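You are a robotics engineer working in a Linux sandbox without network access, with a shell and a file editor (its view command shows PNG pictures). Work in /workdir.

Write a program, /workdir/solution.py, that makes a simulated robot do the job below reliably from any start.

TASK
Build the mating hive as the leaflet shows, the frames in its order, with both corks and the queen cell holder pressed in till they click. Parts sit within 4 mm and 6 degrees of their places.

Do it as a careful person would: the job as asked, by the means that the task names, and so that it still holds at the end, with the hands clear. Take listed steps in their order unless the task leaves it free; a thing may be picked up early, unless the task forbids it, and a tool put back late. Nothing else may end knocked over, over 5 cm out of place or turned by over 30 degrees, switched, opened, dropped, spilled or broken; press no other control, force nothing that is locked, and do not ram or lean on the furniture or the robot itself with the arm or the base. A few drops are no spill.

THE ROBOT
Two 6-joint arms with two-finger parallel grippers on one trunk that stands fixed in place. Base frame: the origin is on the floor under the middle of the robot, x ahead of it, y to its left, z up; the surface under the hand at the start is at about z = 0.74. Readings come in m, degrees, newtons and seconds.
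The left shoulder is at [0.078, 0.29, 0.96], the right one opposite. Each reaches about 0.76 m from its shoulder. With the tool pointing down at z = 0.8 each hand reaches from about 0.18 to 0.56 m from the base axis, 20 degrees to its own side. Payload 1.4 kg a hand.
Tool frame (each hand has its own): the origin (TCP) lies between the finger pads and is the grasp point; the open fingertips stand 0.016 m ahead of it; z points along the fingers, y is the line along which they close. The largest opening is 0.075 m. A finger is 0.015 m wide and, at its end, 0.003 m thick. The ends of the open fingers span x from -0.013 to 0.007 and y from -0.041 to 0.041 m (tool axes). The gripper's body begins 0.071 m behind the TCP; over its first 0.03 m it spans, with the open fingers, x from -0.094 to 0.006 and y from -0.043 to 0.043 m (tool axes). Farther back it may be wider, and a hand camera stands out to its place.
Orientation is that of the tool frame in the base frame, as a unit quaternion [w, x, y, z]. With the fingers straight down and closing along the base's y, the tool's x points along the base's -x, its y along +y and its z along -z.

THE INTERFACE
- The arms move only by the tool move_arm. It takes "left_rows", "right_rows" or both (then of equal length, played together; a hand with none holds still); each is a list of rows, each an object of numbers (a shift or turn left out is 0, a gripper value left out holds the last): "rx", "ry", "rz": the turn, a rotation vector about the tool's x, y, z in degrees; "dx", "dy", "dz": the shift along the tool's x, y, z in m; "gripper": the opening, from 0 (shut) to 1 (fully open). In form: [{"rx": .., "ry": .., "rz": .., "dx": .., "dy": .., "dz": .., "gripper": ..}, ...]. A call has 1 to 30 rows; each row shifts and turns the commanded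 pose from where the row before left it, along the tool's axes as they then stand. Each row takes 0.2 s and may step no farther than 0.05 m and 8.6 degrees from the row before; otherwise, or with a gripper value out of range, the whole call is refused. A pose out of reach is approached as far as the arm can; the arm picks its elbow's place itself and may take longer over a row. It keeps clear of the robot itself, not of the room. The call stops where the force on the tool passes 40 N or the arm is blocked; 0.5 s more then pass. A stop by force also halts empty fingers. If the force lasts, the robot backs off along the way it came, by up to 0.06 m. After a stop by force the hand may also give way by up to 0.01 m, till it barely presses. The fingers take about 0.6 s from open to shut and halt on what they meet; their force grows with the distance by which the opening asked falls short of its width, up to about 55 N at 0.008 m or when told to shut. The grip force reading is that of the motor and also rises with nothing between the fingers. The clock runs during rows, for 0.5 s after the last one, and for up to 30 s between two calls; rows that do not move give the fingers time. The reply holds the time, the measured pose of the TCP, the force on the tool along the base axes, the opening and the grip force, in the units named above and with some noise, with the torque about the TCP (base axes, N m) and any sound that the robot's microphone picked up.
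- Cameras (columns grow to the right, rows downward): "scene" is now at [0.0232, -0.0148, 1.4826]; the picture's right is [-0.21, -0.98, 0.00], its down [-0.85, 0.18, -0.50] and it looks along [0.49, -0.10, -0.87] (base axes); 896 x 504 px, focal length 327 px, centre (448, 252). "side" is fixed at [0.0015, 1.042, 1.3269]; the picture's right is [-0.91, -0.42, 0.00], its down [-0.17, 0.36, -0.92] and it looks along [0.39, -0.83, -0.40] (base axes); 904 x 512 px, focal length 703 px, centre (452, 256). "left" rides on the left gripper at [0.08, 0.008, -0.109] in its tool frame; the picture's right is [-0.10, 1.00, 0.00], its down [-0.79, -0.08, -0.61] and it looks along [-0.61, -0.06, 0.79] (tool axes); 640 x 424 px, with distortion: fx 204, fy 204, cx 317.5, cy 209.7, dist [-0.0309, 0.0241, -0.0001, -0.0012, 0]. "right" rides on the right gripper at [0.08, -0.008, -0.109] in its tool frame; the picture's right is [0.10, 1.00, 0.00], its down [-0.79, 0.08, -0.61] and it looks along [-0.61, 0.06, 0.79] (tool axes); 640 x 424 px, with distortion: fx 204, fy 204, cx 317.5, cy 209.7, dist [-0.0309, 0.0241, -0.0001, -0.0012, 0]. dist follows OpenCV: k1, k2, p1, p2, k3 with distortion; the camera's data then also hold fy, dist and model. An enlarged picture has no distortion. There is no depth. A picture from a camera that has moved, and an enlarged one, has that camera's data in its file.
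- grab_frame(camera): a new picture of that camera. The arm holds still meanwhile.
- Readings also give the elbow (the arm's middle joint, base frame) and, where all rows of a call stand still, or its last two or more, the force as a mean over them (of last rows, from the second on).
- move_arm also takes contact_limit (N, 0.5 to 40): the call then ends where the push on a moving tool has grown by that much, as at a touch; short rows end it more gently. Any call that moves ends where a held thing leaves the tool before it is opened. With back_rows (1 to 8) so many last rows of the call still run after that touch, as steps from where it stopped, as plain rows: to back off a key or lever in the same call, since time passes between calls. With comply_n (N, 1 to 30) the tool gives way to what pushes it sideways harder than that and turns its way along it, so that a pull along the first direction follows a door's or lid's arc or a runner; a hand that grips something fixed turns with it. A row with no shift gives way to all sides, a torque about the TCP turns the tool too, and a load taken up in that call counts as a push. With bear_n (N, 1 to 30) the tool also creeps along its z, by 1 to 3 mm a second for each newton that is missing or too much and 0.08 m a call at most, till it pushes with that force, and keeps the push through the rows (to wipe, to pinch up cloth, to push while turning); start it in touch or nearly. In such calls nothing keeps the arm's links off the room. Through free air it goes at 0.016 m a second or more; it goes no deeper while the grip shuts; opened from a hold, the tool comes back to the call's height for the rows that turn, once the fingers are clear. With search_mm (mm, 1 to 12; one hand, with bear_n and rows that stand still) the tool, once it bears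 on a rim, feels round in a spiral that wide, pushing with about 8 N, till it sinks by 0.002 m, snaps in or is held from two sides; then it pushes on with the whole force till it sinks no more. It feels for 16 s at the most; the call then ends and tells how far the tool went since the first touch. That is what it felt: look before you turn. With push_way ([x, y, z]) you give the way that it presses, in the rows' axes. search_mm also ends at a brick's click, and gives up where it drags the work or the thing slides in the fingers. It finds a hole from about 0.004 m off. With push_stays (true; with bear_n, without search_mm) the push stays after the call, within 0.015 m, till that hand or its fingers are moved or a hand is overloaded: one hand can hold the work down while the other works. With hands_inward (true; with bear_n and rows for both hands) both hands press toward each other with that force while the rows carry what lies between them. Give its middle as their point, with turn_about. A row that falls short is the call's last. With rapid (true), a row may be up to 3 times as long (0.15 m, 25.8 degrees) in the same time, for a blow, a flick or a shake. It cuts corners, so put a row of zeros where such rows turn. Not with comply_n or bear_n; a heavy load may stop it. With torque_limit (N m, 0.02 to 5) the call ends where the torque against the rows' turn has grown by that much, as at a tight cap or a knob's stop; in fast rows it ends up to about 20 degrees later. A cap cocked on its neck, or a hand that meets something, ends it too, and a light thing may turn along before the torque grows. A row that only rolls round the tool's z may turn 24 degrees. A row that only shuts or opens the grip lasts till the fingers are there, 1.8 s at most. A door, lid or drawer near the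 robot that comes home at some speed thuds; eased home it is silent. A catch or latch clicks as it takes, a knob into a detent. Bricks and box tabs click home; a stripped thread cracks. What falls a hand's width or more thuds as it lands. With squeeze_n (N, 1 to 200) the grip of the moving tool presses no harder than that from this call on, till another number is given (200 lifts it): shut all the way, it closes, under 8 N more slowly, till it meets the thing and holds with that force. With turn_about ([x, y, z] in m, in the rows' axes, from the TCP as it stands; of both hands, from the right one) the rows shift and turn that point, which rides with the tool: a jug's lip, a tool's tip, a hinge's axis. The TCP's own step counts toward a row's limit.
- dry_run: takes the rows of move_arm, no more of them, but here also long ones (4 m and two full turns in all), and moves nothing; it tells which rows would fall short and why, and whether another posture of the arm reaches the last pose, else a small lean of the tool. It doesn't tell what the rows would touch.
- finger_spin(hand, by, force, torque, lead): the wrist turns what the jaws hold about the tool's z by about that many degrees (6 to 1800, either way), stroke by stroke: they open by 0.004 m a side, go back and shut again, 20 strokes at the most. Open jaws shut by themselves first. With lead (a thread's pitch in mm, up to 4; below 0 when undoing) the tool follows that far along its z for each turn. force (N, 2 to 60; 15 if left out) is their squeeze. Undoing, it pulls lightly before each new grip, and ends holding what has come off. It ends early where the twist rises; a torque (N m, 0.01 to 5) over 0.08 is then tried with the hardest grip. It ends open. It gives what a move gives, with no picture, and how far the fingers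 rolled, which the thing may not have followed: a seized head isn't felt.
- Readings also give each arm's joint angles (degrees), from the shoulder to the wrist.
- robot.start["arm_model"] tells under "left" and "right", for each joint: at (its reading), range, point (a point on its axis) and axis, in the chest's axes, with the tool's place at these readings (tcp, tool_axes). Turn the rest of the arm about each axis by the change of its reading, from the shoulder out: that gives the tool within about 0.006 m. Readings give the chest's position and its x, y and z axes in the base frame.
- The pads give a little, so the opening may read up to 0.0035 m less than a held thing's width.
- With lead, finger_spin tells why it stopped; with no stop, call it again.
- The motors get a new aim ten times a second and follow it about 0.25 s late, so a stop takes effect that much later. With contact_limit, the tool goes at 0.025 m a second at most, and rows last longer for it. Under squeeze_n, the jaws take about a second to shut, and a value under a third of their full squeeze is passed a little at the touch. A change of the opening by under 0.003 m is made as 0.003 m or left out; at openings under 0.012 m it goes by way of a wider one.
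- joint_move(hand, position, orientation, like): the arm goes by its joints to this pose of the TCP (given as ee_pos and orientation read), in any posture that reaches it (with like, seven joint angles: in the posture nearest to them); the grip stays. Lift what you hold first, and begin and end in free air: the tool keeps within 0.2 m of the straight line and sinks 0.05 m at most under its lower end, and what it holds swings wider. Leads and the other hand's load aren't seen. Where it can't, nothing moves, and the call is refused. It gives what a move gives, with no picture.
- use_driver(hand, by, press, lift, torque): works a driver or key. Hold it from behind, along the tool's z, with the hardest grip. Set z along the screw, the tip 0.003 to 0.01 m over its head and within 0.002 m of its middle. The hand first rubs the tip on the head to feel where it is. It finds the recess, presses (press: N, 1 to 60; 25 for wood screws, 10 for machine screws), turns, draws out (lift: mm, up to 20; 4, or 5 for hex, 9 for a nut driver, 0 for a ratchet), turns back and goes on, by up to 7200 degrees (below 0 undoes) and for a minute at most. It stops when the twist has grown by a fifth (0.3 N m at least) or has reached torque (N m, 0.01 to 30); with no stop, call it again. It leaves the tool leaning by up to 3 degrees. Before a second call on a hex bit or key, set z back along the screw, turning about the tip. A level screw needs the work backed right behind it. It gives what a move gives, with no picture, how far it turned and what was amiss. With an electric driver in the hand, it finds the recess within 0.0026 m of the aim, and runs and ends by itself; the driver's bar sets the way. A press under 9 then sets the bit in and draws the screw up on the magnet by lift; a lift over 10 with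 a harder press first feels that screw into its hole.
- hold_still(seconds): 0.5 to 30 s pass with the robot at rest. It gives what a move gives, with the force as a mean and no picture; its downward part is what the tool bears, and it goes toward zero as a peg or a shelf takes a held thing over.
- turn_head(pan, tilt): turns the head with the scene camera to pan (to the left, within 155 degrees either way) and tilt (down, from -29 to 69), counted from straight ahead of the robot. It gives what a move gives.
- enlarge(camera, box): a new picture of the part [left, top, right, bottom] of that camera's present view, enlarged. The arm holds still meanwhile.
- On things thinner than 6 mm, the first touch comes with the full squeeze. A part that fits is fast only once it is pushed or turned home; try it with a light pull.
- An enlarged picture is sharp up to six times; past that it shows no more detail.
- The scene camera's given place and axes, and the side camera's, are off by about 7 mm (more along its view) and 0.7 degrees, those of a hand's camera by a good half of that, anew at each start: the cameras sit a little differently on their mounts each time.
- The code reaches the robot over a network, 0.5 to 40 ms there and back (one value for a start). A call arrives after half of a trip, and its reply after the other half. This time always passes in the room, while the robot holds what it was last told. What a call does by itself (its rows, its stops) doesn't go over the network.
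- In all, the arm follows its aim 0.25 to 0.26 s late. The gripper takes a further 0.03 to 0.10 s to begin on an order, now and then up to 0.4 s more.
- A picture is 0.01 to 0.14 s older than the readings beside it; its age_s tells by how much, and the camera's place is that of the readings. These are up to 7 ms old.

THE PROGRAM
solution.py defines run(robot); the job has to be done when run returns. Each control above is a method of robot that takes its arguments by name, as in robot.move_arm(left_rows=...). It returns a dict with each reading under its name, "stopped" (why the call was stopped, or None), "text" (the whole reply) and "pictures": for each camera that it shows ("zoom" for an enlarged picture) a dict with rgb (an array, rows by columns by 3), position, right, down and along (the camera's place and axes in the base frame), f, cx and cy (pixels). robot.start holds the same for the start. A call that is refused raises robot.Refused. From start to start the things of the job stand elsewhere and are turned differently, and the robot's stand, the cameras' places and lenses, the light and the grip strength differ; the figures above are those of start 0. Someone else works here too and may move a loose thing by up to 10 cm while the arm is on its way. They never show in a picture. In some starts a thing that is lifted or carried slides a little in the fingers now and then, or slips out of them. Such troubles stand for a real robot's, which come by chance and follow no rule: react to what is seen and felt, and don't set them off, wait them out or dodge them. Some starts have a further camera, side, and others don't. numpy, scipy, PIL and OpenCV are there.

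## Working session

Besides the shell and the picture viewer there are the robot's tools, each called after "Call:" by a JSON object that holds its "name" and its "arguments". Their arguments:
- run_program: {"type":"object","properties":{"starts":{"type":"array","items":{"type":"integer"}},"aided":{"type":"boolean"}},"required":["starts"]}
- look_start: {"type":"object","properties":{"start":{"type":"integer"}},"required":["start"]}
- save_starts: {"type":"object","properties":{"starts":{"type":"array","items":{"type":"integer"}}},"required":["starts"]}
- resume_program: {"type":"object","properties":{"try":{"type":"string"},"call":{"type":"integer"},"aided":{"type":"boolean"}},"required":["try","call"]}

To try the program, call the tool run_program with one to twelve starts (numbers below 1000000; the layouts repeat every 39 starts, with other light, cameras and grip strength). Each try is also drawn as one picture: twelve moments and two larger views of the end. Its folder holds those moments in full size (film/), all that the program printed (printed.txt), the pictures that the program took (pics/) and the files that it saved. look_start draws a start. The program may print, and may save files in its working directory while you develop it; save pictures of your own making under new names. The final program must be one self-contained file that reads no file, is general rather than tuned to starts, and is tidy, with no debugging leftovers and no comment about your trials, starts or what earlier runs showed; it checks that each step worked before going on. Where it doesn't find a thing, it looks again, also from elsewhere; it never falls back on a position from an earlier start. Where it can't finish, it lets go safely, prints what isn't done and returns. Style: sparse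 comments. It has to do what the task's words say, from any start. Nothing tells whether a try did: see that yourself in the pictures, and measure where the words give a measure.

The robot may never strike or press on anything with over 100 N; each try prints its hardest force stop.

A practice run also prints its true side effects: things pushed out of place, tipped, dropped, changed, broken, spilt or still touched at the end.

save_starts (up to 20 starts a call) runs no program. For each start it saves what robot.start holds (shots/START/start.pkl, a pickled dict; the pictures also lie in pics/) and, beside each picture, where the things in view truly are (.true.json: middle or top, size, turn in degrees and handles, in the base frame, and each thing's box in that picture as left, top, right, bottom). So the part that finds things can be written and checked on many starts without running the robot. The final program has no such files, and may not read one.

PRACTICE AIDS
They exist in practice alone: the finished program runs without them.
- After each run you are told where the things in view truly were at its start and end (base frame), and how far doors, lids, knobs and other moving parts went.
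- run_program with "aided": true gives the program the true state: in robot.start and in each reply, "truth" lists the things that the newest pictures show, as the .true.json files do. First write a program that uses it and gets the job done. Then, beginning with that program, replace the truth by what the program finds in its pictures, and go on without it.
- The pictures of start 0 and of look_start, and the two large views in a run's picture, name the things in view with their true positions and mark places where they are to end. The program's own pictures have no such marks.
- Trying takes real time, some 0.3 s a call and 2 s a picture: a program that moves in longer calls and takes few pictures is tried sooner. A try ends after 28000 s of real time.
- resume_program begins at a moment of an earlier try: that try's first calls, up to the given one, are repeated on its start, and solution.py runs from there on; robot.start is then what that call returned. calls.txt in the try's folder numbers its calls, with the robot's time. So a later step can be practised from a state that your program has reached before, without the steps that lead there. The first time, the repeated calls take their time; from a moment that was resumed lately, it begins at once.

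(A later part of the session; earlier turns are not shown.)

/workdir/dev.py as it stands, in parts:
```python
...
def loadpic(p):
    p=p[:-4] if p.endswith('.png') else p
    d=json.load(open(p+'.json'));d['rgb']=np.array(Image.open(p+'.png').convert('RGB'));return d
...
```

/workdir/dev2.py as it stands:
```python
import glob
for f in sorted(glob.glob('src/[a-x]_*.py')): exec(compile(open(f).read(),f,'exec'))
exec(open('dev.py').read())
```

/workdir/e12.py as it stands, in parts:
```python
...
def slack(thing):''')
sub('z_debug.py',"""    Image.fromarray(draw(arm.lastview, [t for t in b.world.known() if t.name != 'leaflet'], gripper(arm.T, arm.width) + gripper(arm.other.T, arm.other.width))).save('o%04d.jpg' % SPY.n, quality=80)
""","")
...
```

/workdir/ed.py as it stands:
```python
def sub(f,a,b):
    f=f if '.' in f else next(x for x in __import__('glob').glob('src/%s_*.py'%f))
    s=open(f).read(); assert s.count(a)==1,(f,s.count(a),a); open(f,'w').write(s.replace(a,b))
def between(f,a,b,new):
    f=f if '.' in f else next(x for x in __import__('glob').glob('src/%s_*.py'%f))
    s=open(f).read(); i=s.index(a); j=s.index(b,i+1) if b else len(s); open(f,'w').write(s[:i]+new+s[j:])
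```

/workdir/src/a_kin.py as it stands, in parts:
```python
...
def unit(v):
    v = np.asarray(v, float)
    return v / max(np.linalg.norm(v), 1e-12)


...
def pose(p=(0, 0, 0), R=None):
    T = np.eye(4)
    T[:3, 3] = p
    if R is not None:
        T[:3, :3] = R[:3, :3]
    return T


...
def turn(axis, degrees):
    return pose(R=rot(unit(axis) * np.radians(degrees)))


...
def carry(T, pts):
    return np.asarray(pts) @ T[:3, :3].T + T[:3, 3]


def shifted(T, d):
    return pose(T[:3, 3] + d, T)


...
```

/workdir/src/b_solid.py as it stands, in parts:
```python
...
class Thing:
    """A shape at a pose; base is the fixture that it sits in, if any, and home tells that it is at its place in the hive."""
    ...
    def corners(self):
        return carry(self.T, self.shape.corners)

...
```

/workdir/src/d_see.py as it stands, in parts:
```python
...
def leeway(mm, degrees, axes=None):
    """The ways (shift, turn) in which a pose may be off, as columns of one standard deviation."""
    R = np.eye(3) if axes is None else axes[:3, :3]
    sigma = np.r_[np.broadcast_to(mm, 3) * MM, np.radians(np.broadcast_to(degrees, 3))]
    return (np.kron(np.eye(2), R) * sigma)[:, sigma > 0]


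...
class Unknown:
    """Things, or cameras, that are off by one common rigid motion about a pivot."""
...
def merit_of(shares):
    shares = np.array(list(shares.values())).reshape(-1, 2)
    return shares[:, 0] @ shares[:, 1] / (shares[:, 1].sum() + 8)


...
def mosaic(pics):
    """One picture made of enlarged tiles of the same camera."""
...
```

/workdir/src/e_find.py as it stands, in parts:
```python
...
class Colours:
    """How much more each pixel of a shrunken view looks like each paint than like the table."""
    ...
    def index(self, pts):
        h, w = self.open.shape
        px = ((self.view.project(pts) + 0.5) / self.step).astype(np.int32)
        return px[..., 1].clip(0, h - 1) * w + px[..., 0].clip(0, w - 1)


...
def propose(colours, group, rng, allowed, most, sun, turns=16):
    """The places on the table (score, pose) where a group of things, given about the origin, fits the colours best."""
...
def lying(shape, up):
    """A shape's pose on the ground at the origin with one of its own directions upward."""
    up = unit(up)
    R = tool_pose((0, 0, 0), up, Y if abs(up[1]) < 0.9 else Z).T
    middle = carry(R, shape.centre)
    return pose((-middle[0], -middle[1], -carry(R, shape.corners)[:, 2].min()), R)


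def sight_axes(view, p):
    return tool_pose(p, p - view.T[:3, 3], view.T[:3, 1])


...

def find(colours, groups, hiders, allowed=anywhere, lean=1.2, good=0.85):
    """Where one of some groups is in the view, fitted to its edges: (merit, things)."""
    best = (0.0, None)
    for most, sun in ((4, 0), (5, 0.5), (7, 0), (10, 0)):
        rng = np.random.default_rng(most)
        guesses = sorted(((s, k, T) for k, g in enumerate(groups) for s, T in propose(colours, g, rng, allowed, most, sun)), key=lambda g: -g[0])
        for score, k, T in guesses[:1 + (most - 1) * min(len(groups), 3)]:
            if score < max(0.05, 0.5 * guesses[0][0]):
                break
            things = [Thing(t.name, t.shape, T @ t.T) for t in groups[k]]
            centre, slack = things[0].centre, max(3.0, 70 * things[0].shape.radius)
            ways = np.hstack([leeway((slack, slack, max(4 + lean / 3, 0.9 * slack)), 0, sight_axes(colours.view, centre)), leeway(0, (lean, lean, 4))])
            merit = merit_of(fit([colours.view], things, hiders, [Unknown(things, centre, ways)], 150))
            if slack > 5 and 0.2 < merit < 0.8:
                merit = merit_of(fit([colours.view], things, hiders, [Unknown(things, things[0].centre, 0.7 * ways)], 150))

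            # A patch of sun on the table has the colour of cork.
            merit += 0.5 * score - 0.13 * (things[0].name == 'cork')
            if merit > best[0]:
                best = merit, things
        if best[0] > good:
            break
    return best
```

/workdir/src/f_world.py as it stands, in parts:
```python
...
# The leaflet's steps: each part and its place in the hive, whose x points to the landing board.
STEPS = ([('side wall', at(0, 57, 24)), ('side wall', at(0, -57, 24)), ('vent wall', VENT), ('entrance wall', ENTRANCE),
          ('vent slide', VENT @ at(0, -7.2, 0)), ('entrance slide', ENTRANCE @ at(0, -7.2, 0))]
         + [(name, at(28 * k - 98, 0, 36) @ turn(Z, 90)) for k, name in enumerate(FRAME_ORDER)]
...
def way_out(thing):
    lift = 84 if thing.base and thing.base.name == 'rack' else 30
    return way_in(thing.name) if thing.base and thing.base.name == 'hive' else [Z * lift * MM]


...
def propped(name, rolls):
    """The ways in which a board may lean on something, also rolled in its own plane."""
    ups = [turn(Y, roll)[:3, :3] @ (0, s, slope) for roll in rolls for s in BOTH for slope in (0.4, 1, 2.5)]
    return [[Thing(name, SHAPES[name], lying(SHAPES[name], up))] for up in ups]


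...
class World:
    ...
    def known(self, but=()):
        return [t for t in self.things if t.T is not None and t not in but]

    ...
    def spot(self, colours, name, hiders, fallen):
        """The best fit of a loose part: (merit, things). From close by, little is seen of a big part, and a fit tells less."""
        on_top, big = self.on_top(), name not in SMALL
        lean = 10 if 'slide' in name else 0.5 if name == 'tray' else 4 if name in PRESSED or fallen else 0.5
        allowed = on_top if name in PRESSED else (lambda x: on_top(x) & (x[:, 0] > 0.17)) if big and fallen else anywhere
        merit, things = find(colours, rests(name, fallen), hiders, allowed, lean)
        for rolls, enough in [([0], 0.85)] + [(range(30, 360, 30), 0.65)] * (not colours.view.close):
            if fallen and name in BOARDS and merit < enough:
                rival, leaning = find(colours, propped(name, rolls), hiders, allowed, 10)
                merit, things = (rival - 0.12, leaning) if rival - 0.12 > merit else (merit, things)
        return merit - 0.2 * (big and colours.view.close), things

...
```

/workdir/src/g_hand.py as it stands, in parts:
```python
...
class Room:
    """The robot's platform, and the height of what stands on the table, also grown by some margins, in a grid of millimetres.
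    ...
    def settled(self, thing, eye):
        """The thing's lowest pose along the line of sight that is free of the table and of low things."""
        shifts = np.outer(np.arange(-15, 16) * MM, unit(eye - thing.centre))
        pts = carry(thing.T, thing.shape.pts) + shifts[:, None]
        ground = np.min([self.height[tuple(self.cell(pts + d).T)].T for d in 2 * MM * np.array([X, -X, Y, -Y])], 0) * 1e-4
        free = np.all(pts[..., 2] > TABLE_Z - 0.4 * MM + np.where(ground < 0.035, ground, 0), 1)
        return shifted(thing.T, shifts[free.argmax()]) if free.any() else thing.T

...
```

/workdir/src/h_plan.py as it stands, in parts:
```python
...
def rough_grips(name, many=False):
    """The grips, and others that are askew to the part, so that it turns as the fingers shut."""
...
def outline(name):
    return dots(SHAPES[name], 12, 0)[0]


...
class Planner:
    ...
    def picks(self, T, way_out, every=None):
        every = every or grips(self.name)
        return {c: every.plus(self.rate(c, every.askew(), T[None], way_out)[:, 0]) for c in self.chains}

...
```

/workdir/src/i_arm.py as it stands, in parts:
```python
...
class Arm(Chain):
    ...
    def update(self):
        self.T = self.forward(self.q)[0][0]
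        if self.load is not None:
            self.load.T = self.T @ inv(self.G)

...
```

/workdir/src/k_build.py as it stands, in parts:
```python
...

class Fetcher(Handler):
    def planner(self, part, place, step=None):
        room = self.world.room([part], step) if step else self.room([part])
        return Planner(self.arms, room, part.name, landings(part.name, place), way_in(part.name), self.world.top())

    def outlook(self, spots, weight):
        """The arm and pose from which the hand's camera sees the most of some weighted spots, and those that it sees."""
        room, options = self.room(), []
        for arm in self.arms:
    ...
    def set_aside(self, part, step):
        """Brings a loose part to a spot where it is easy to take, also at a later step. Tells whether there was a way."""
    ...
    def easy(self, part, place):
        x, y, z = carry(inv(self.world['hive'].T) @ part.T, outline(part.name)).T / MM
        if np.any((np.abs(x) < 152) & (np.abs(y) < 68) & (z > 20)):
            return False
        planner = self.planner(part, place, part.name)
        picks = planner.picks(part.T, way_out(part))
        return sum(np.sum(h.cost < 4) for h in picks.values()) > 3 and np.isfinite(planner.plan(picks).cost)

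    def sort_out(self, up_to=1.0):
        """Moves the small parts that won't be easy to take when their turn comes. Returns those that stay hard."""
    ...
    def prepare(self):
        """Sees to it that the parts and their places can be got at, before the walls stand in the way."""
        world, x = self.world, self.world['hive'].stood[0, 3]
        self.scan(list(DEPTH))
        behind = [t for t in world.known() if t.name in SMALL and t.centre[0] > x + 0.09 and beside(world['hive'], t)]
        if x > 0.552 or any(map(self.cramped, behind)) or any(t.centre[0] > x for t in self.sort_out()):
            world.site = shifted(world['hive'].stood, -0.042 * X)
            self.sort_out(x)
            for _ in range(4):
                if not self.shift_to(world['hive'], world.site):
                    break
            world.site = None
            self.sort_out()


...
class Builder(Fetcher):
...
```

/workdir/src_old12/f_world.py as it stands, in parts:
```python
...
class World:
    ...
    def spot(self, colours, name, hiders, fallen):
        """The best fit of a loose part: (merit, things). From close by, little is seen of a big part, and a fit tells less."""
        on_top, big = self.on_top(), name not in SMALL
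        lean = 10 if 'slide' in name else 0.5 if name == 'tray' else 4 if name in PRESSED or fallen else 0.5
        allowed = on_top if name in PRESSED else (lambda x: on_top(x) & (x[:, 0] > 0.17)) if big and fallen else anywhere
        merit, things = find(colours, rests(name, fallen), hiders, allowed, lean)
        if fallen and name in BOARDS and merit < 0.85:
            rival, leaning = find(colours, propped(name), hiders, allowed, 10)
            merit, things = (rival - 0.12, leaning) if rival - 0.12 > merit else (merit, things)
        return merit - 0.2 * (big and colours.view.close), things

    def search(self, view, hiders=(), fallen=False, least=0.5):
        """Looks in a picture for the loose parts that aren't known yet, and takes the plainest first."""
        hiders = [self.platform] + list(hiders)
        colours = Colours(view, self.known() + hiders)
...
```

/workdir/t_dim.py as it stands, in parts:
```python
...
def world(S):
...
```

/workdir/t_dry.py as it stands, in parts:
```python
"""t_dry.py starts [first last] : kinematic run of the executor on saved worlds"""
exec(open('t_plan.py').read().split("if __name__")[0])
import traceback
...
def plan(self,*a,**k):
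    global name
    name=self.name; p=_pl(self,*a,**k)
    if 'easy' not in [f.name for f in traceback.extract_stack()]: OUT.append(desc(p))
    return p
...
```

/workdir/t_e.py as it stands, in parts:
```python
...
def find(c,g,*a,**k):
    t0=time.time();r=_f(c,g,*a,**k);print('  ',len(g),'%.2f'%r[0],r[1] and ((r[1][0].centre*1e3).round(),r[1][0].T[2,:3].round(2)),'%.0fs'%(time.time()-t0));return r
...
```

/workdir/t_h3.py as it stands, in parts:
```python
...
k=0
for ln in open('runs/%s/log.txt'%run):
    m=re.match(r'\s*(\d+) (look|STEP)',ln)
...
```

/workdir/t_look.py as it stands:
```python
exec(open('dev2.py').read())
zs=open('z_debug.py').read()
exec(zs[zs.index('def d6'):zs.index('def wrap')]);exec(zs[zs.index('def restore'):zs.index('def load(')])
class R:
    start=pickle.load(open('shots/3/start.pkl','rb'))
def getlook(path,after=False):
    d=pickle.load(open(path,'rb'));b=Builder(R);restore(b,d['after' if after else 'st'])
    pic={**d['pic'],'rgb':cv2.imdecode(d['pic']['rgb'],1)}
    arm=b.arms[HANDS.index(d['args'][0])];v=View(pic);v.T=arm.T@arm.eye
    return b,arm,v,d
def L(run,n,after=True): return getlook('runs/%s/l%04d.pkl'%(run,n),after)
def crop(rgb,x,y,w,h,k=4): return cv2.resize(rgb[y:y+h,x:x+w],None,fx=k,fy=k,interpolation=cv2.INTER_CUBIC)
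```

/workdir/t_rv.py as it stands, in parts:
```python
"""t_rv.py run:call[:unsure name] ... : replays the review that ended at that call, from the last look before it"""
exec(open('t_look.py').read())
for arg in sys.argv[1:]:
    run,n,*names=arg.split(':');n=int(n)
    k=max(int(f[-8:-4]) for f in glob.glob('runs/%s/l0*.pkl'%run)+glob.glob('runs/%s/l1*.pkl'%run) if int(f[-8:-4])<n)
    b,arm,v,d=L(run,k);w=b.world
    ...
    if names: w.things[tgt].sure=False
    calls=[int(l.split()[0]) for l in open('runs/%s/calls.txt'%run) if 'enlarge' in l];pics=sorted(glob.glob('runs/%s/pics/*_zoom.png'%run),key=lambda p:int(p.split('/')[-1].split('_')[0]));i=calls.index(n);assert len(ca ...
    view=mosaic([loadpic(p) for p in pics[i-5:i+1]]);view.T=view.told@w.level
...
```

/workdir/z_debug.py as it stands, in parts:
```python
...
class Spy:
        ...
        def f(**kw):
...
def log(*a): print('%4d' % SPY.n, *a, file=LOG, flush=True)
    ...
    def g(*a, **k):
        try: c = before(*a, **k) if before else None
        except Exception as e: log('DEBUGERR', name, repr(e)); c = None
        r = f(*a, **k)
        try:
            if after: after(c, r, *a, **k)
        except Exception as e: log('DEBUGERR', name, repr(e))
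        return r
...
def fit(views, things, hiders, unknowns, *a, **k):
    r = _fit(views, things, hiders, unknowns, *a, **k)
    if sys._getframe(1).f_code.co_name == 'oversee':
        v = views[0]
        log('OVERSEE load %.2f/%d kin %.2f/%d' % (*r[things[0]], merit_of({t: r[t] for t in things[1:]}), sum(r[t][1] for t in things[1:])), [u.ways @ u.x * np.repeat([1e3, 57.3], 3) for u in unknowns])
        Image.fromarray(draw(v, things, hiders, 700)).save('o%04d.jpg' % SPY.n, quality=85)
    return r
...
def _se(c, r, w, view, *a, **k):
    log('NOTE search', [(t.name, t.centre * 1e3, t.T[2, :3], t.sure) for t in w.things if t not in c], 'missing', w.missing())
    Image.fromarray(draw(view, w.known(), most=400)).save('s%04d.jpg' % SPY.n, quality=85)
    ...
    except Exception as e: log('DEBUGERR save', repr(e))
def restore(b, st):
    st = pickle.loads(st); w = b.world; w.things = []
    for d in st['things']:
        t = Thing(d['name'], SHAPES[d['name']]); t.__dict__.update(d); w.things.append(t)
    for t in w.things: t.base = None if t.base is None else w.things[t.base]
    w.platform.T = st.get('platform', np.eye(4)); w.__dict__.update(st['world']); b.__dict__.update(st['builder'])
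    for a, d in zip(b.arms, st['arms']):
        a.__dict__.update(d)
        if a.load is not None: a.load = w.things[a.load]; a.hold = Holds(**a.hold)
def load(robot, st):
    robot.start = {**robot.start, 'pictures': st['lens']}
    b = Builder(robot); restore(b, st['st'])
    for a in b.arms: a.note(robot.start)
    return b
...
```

```bash
cd /workdir; cat > t_x.py <<'E'
exec(open('t_look.py').read())
np.set_printoptions(precision=2,suppress=True,linewidth=200)
run,n='025_start60',154
b,arm,v,d=L(run,140);w=b.world
for a in b.arms: a.load=None
calls=[int(l.split()[0]) for l in open('runs/%s/calls.txt'%run) if 'enlarge' in l];pics=sorted(glob.glob('runs/%s/pics/*_zoom.png'%run),key=lambda p:int(p.split('/')[-1].split('_')[0]));i=calls.index(n)
view=mosaic([loadpic(p) for p in pics[i-5:i+1]]);view.T=view.told@w.level
s=w['entrance wall'];print('was',s.centre*1e3);w.things.remove(s)
hid=w.known()+[w.platform];col=Colours(view,[w.platform,w['leaflet']])
t0=time.time()
name='entrance wall'
sg=int(sys.argv[1])
groups=[[Thing(name,SHAPES[name],lying(SHAPES[name],turn(Y,r)[:3,:3]@(0,sg,sl)))] for r in range(0,360,30) for sl in (1,3)]
rng=np.random.default_rng(0)
gs=sorted(((sc,k,T) for k,g in enumerate(groups) for sc,T in propose(col,g,rng,anywhere,2,0)),key=lambda g:-g[0])
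print(time.time()-t0)
for sc,k,T in gs[:8]:
    t=Thing(name,SHAPES[name],T@groups[k][0].T);c0=t.centre
    ways=np.hstack([leeway((5,5,7),0,sight_axes(view,t.centre)),leeway(0,(10,10,10))])
    m=[merit_of(fit([view],[t],hid,[Unknown([t],t.centre,ways*f)],150)) for f in (1,0.7,0.5)]
    print(sg,'%.2f'%sc,k//2*30,k%2,c0*1e3,np.array(m),t.centre*1e3,t.T[2,:3],'low %.0f'%(t.corners[:,2].min()*1e3))
print(time.time()-t0)
E
python3 t_x.py 1 > /tmp/o1 & python3 t_x.py -1; wait; cat /tmp/o1
```

```text
was [435.14 -65.05 822.34]
8.07172966003418
-1 0.37 240 1 [ 370.29 -241.6   803.6 ] [0.36 0.35 0.33] [ 367.86 -243.59  806.03] [-0.72 -0.34 -0.6 ] low 741
-1 0.37 270 1 [ 392.16 -252.71  787.81] [0.17 0.19 0.19] [ 391.9  -256.54  789.66] [-0.92 -0.38 -0.1 ] low 738
-1 0.35 270 0 [ 412.53 -255.97  779.74] [0.22 0.22 0.22] [ 399.61 -263.08  776.91] [-0.81 -0.58 -0.07] low 730
-1 0.35 60 1 [ 361.07 -255.37  802.17] [0.34 0.32 0.42] [ 362.97 -253.22  798.26] [ 0.67 -0.26  0.7 ] low 734
-1 0.35 60 1 [ 371.51 -262.71  802.17] [0.09 0.17 0.15] [ 377.73 -255.33  802.56] [0.85 0.05 0.53] low 739
-1 0.34 210 0 [ 393.82 -263.83  791.11] [0.23 0.23 0.22] [ 389.48 -259.94  787.1 ] [-0.31 -0.73 -0.61] low 738
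-1 0.34 180 0 [ 391.87 -271.26  778.68] [0.11 0.1  0.13] [ 390.75 -272.46  778.18] [-0.08 -0.68 -0.73] low 735
-1 0.34 0 1 [ 377.98 -252.49  785.88] [0.23 0.24 0.22] [ 376.22 -251.15  784.22] [ 0.23 -0.11  0.97] low 728
8.462518692016602
was [435.14 -65.05 822.34]
7.4271934032440186
1 0.56 60 0 [ 383.08 -261.41  785.21] [0.32 0.33 0.33] [ 383.99 -263.    785.35] [0.59 0.73 0.35] low 741
1 0.55 300 1 [ 364.47 -258.52  799.83] [0.31 0.29 0.57] [ 372.05 -254.33  799.27] [-0.72  0.2   0.66] low 736
1 0.54 30 1 [ 371.71 -252.65  799.47] [0.7  0.71 0.71] [ 370.18 -250.01  801.48] [0.74 0.21 0.64] low 738
1 0.54 120 0 [ 379.59 -261.83  786.27] [0.39 0.39 0.39] [ 377.66 -260.15  783.29] [ 0.54  0.72 -0.43] low 737
1 0.53 240 1 [ 374.18 -255.24  801.26] [0.64 0.65 0.66] [ 370.89 -250.79  800.65] [-0.74  0.21 -0.64] low 736
1 0.53 300 0 [ 376.65 -256.46  785.21] [0.41 0.44 0.44] [ 372.67 -258.83  782.49] [-0.64  0.68  0.35] low 736
1 0.51 330 1 [ 367.14 -250.39  799.47] [0.62 0.68 0.69] [ 368.05 -248.72  802.79] [-0.66  0.23  0.72] low 740
1 0.50 60 0 [ 380.51 -253.43  785.21] [0.17 0.17 0.19] [ 379.87 -253.65  784.43] [0.72 0.67 0.18] low 741
7.807761192321777
```

```bash
cd /workdir; python3 - <<'E'
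exec(open('ed.py').read())
sub('f','''        for rolls, enough in [([0], 0.85)] + [(range(30, 360, 30), 0.65)] * (not colours.view.close):
            if fallen and name in BOARDS and merit < enough:
                rival, leaning = find(colours, propped(name, rolls), hiders, allowed, 10)
                merit, things = (rival - 0.12, leaning) if rival - 0.12 > merit else (merit, things)
        return''','''        if fallen and name in BOARDS and merit < 0.85:
            rival, leaning = find(colours, propped(name, [0]), hiders, allowed, 10)
            merit, things = (rival - 0.12, leaning) if rival - 0.12 > merit else (merit, things)
        if fallen and name in BOARDS and merit < 0.65 and not colours.view.close:
            in_front = Colours(colours.view, [t for t in hiders if t.name in (name, 'platform', 'leaflet', *BAR_PAINT)])
            rival, leaning = find(in_front, propped(name, range(0, 360, 30)), hiders, allowed, 10, 0, 10)
            merit, things = (rival - 0.2, leaning) if rival - 0.2 > merit else (merit, things)
        return''')
sub('e',"def find(colours, groups, hiders, allowed=anywhere, lean=1.2, good=0.85):","def find(colours, groups, hiders, allowed=anywhere, lean=1.2, good=0.85, kinds=3):")
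sub('e',"min(len(groups), 3)]","min(len(groups), kinds)]")
E
cat >> t_rv.py <<'E'
    for t in w.known():
        if t not in c and t.name in BOARDS:
            for a in b.arms: a.q=a.aim=PARKED; a.update()
            pl=b.planner(t,w['hive'].T@dict(STEPS)[t.name]);t0=time.time()
            for ev in (None,rough_grips(t.name)):
                pk=pl.picks(t.T,way_out(t),ev);p=pl.plan(pk)
                print('   plan',[len(h) for h in pk.values()],p.cost,p.kind,p.chain and p.chain.hand,p.hold is not None and (carry(p.hold.G,[0,0,.008])*1e3,p.hold.G[:3,1],p.hold.G[:3,2]),'%.0fs'%(time.time()-t0))
E
cat > t_y.py <<'E'
src=open('t_dry.py').read().split("if __name__")[0];exec(src)
zs=open('z_debug.py').read();exec(zs[zs.index('def restore'):zs.index('def load(')])
d=pickle.load(open('runs/025_start67/l0048.pkl','rb'))
d2=pickle.load(open('runs/025_start67/l0052.pkl','rb'))
b=Builder(R);restore(b,d2['st']);w=b.world
for a in b.arms: a.q=a.aim=PARKED;a.load=None;a.update()
s=w['entrance slide'];z=unit(np.array([-0.86,0.01,0.51]));y=unit(np.array([0.51,0.03,0.86]));y=unit(y-z*(y@z))
s.T=pose((0,0,0),np.column_stack([np.cross(y,z),y,z]));s.T=shifted(s.T,np.array([.3123,-.2041,.7495])-s.centre);s.sure=True
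print([(t.name,(t.centre*1e3).round()) for t in w.known() if t.base is None])
t0=time.time()
try: b.prepare()
except Snag as e: print('SNAG',e)
print('\n'.join(OUT),time.time()-t0)
print([(t.name,(t.centre*1e3).round()) for t in w.known() if t.base is None])
E
python3 t_rv.py 025_start60:154 > /tmp/o1 2>&1 & python3 t_y.py; wait; cat /tmp/o1; python3 -c "
import cv2;a=cv2.imread('/tmp/rv_025_start60_154.jpg');cv2.imwrite('/tmp/a.jpg',cv2.resize(a[300:750,1350:1950],None,fx=1.6,fy=1.6))"
```

```text
025_start60:154 missing [] [('crown board', array([ 306., -674.,  754.]), None, True), ('entrance wall', array([ 370., -249.,  803.]), None, True)] 36s
   up crown board [-0.01 -0.01  1.  ]
   up entrance wall [0.74 0.22 0.64]
   plan [0, 0] inf None None False 0s
   plan [0, 0] inf None None False 0s
Traceback (most recent call last):
  File "/workdir/t_y.py", line 1, in <module>
    src=open('t_dry.py').read().split("if __name__")[0];exec(src)
                                                        ~~~~^^^^^
  File "<string>", line 2
    exec(open('t_plan.py').read().split("
                                        ^
SyntaxError: unterminated string literal (detected at line 2)
```

View /tmp/a.jpg

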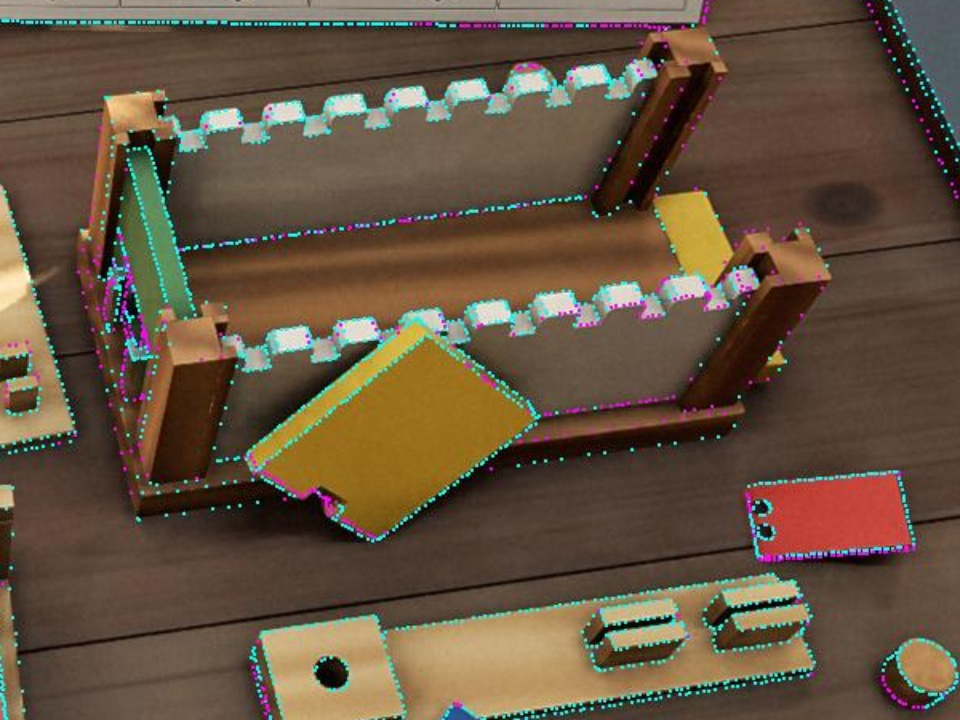

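```bash
cd /workdir; sed -i '1s/.*/src=open("t_dry.py").read().split("if __name__==")[0];exec(src)/' t_y.py; python3 - <<'E'
exec(open('ed.py').read())
sub('k',"""            self.sort_out(x)
            for _ in range(4):""","""            for part in [t for t in world.known() if t.name in BOARDS and t.base is None and overlies(world.site, t, (165, 82, -9))]:
                self.set_aside(part, part.name)
            self.sort_out(x)
            for _ in range(4):""")
sub('k',"""        x, y, z = carry(inv(self.world['hive'].T) @ part.T, outline(part.name)).T / MM
        if np.any((np.abs(x) < 152) & (np.abs(y) < 68) & (z > 20)):
            return False
""","""        if overlies(self.world['hive'].T, part, (152, 68, 20)):
            return False
""")
sub('k',"""class Fetcher(Handler):""","""def overlies(T, part, bounds):
    \"\"\"Whether some of a part is within a half length and a half width of a pose, and above some height (mm).\"\"\"
    x, y, z = carry(inv(T) @ part.T, outline(part.name)).T / MM
    return np.any((np.abs(x) < bounds[0]) & (np.abs(y) < bounds[1]) & (z > bounds[2]))


class Fetcher(Handler):""")
E
python3 t_y.py > /tmp/o1 2>&1 & sed -e 's/+ \[6\])/+ [10])/' src/k_build.py > /tmp/k10.py; sed '2i exec(open("/tmp/k10.py").read().split("class Builder")[0].replace("class Fetcher(Handler)","class F2(Handler)")); Fetcher.blockers=F2.blockers' t_y.py > t_y2.py; python3 t_y2.py; wait; echo ---- cap6; cat /tmp/o1
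```

```text
[('roof', array([ 577., -596.,  776.])), ('crown board', array([ 283., -589.,  754.])), ('hive', array([ 452., -252.,  804.])), ('stand', array([496.,  85., 755.])), ('rack', array([295.,  98., 782.])), ('leaflet', array([ 723., -203.,  876.])), ('tray', array([ 287., -251.,  756.])), ('vent slide', array([ 225., -384.,  745.])), ('cork', array([ 231., -250.,  750.])), ('feeder', array([ 354., -177.,  780.])), ('entrance slide', array([ 312., -204.,  750.])), ('cork', array([ 195., -125.,  751.])), ('holder', array([ 567., -130.,  751.]))]
FETCH vent slide [ 225. -384.]->[ 305. -381.] R(0,-1,54)x set down 10.3 h2.9
FETCH entrance slide [ 312. -204.]->[ 259. -119.] R(0,4,27)x set down 6.6 h1.5
drag
SHOVE hive [ 452. -238.] [-42.  -1.] +0deg 58.4>1.4
None
noshove hive 52.49327254295349
[('roof', array([ 577., -596.,  776.])), ('crown board', array([ 283., -589.,  754.])), ('hive', array([ 410., -254.,  804.])), ('stand', array([496.,  85., 755.])), ('rack', array([295.,  98., 782.])), ('leaflet', array([ 723., -203.,  876.])), ('tray', array([ 287., -251.,  756.])), ('vent slide', array([ 302., -413.,  746.])), ('cork', array([ 231., -250.,  750.])), ('feeder', array([403., 162., 780.])), ('entrance slide', array([247., -91., 752.])), ('cork', array([ 195., -125.,  751.])), ('holder', array([ 567., -130.,  751.]))]
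---- cap6
[('roof', array([ 577., -596.,  776.])), ('crown board', array([ 283., -589.,  754.])), ('hive', array([ 452., -252.,  804.])), ('stand', array([496.,  85., 755.])), ('rack', array([295.,  98., 782.])), ('leaflet', array([ 723., -203.,  876.])), ('tray', array([ 287., -251.,  756.])), ('vent slide', array([ 225., -384.,  745.])), ('cork', array([ 231., -250.,  750.])), ('feeder', array([ 354., -177.,  780.])), ('entrance slide', array([ 312., -204.,  750.])), ('cork', array([ 195., -125.,  751.])), ('holder', array([ 567., -130.,  751.]))]
FETCH vent slide [ 225. -384.]->[ 305. -381.] R(0,-1,54)x set down 10.3 h2.9
FETCH entrance slide [ 312. -204.]->[ 259. -119.] R(0,4,27)x set down 6.6 h1.5
drag
SHOVE hive [ 452. -238.] [-42.  -1.] +0deg 58.4>1.4
None
noshove hive 53.09839129447937
[('roof', array([ 577., -596.,  776.])), ('crown board', array([ 283., -589.,  754.])), ('hive', array([ 410., -254.,  804.])), ('stand', array([496.,  85., 755.])), ('rack', array([295.,  98., 782.])), ('leaflet', array([ 723., -203.,  876.])), ('tray', array([ 287., -251.,  756.])), ('vent slide', array([ 302., -413.,  746.])), ('cork', array([ 231., -250.,  750.])), ('feeder', array([403., 162., 780.])), ('entrance slide', array([247., -91., 752.])), ('cork', array([ 195., -125.,  751.])), ('holder', array([ 567., -130.,  751.]))]
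```

```bash
cd /workdir; cat > t_x.py <<'E'
exec(open('t_look.py').read())
np.set_printoptions(precision=2,suppress=True,linewidth=200)
for run in sys.argv[1].split(','):
    n=13
    k=min(int(f[-8:-4]) for f in glob.glob('runs/%s/l0*.pkl'%run))
    b,arm,v,d=L(run,k,False);w=b.world
    n=int([l for l in open('runs/%s/log.txt'%run) if 'NOTE search' in l][0].split()[0])
    calls=[int(l.split()[0]) for l in open('runs/%s/calls.txt'%run) if 'enlarge' in l];pics=sorted(glob.glob('runs/%s/pics/*_zoom.png'%run),key=lambda p:int(p.split('/')[-1].split('_')[0]));i=calls.index(n)
    view=mosaic([loadpic(p) for p in pics[i-5:i+1]]);view.T=view.told@w.level
    for name in ('entrance slide','vent slide'):
        s=w[name]
        if s is None: continue
        w.things.remove(s);hid=w.known()+[w.platform];col=Colours(view,hid)
        m,t=w.spot(col,name,hid,False);w.things.append(s);t=t[0]
        t.T=Room(w.known([s])).settled(t,view.T[:3,3]);g=gap(t.T,s.T)
        if g[0]>0.004 or g[1]>7: print(run,name,'%.2f'%m,bool(s.sure),'%.0fmm %.0fdeg'%(g[0]*1e3,g[1]),s.centre*1e3,s.T[2,:3],'->',t.T[2,:3],flush=True)
E
python3 t_x.py $(ls runs | grep 024_ | paste -sd,) > /tmp/o1 2>&1 & python3 t_x.py $(ls runs | grep 025_ | paste -sd,); wait; cat /tmp/o1
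```

```text
025_start48 entrance slide 0.95 True 17mm 65deg [ 394.63 -350.86  744.55] [-0.01  0.94  0.35] -> [-0.88  0.44  0.17]
025_start62 vent slide 0.85 True 5mm 13deg [ 383.06 -140.81  760.71] [-0.76  0.53  0.38] -> [-0.83  0.53  0.18]
025_start67 entrance slide 1.00 True 54mm 163deg [ 320.24 -201.98  751.86] [-0.02  0.95  0.32] -> [0.03 0.86 0.51]
025_start68 vent slide 1.12 True 9mm 14deg [ 291.98 -230.37  747.55] [-0.    0.98  0.17] -> [-0.04  0.92  0.39]
024_start142 entrance slide 0.94 True 10mm 12deg [ 333.35 -271.6   745.44] [0.01 0.96 0.27] -> [-0.06  0.99  0.1 ]
024_start142 vent slide 1.12 True 4mm 17deg [ 374.08 -368.92  745.48] [-0.01  0.96  0.27] -> [-0.05  0.86  0.51]
024_start43 vent slide 0.59 True 18mm 93deg [ 259.8  -223.81  750.76] [ 0.11  0.99 -0.01] -> [ 0.96 -0.15  0.23]
```

```bash
cd /workdir && grep -n "kinds" src/*.py | head -30
```

```text
src/e_find.py:168:def find(colours, groups, hiders, allowed=anywhere, lean=1.2, good=0.85, kinds=3):
src/e_find.py:174:        for score, k, T in guesses[:1 + (most - 1) * min(len(groups), kinds)]:
```

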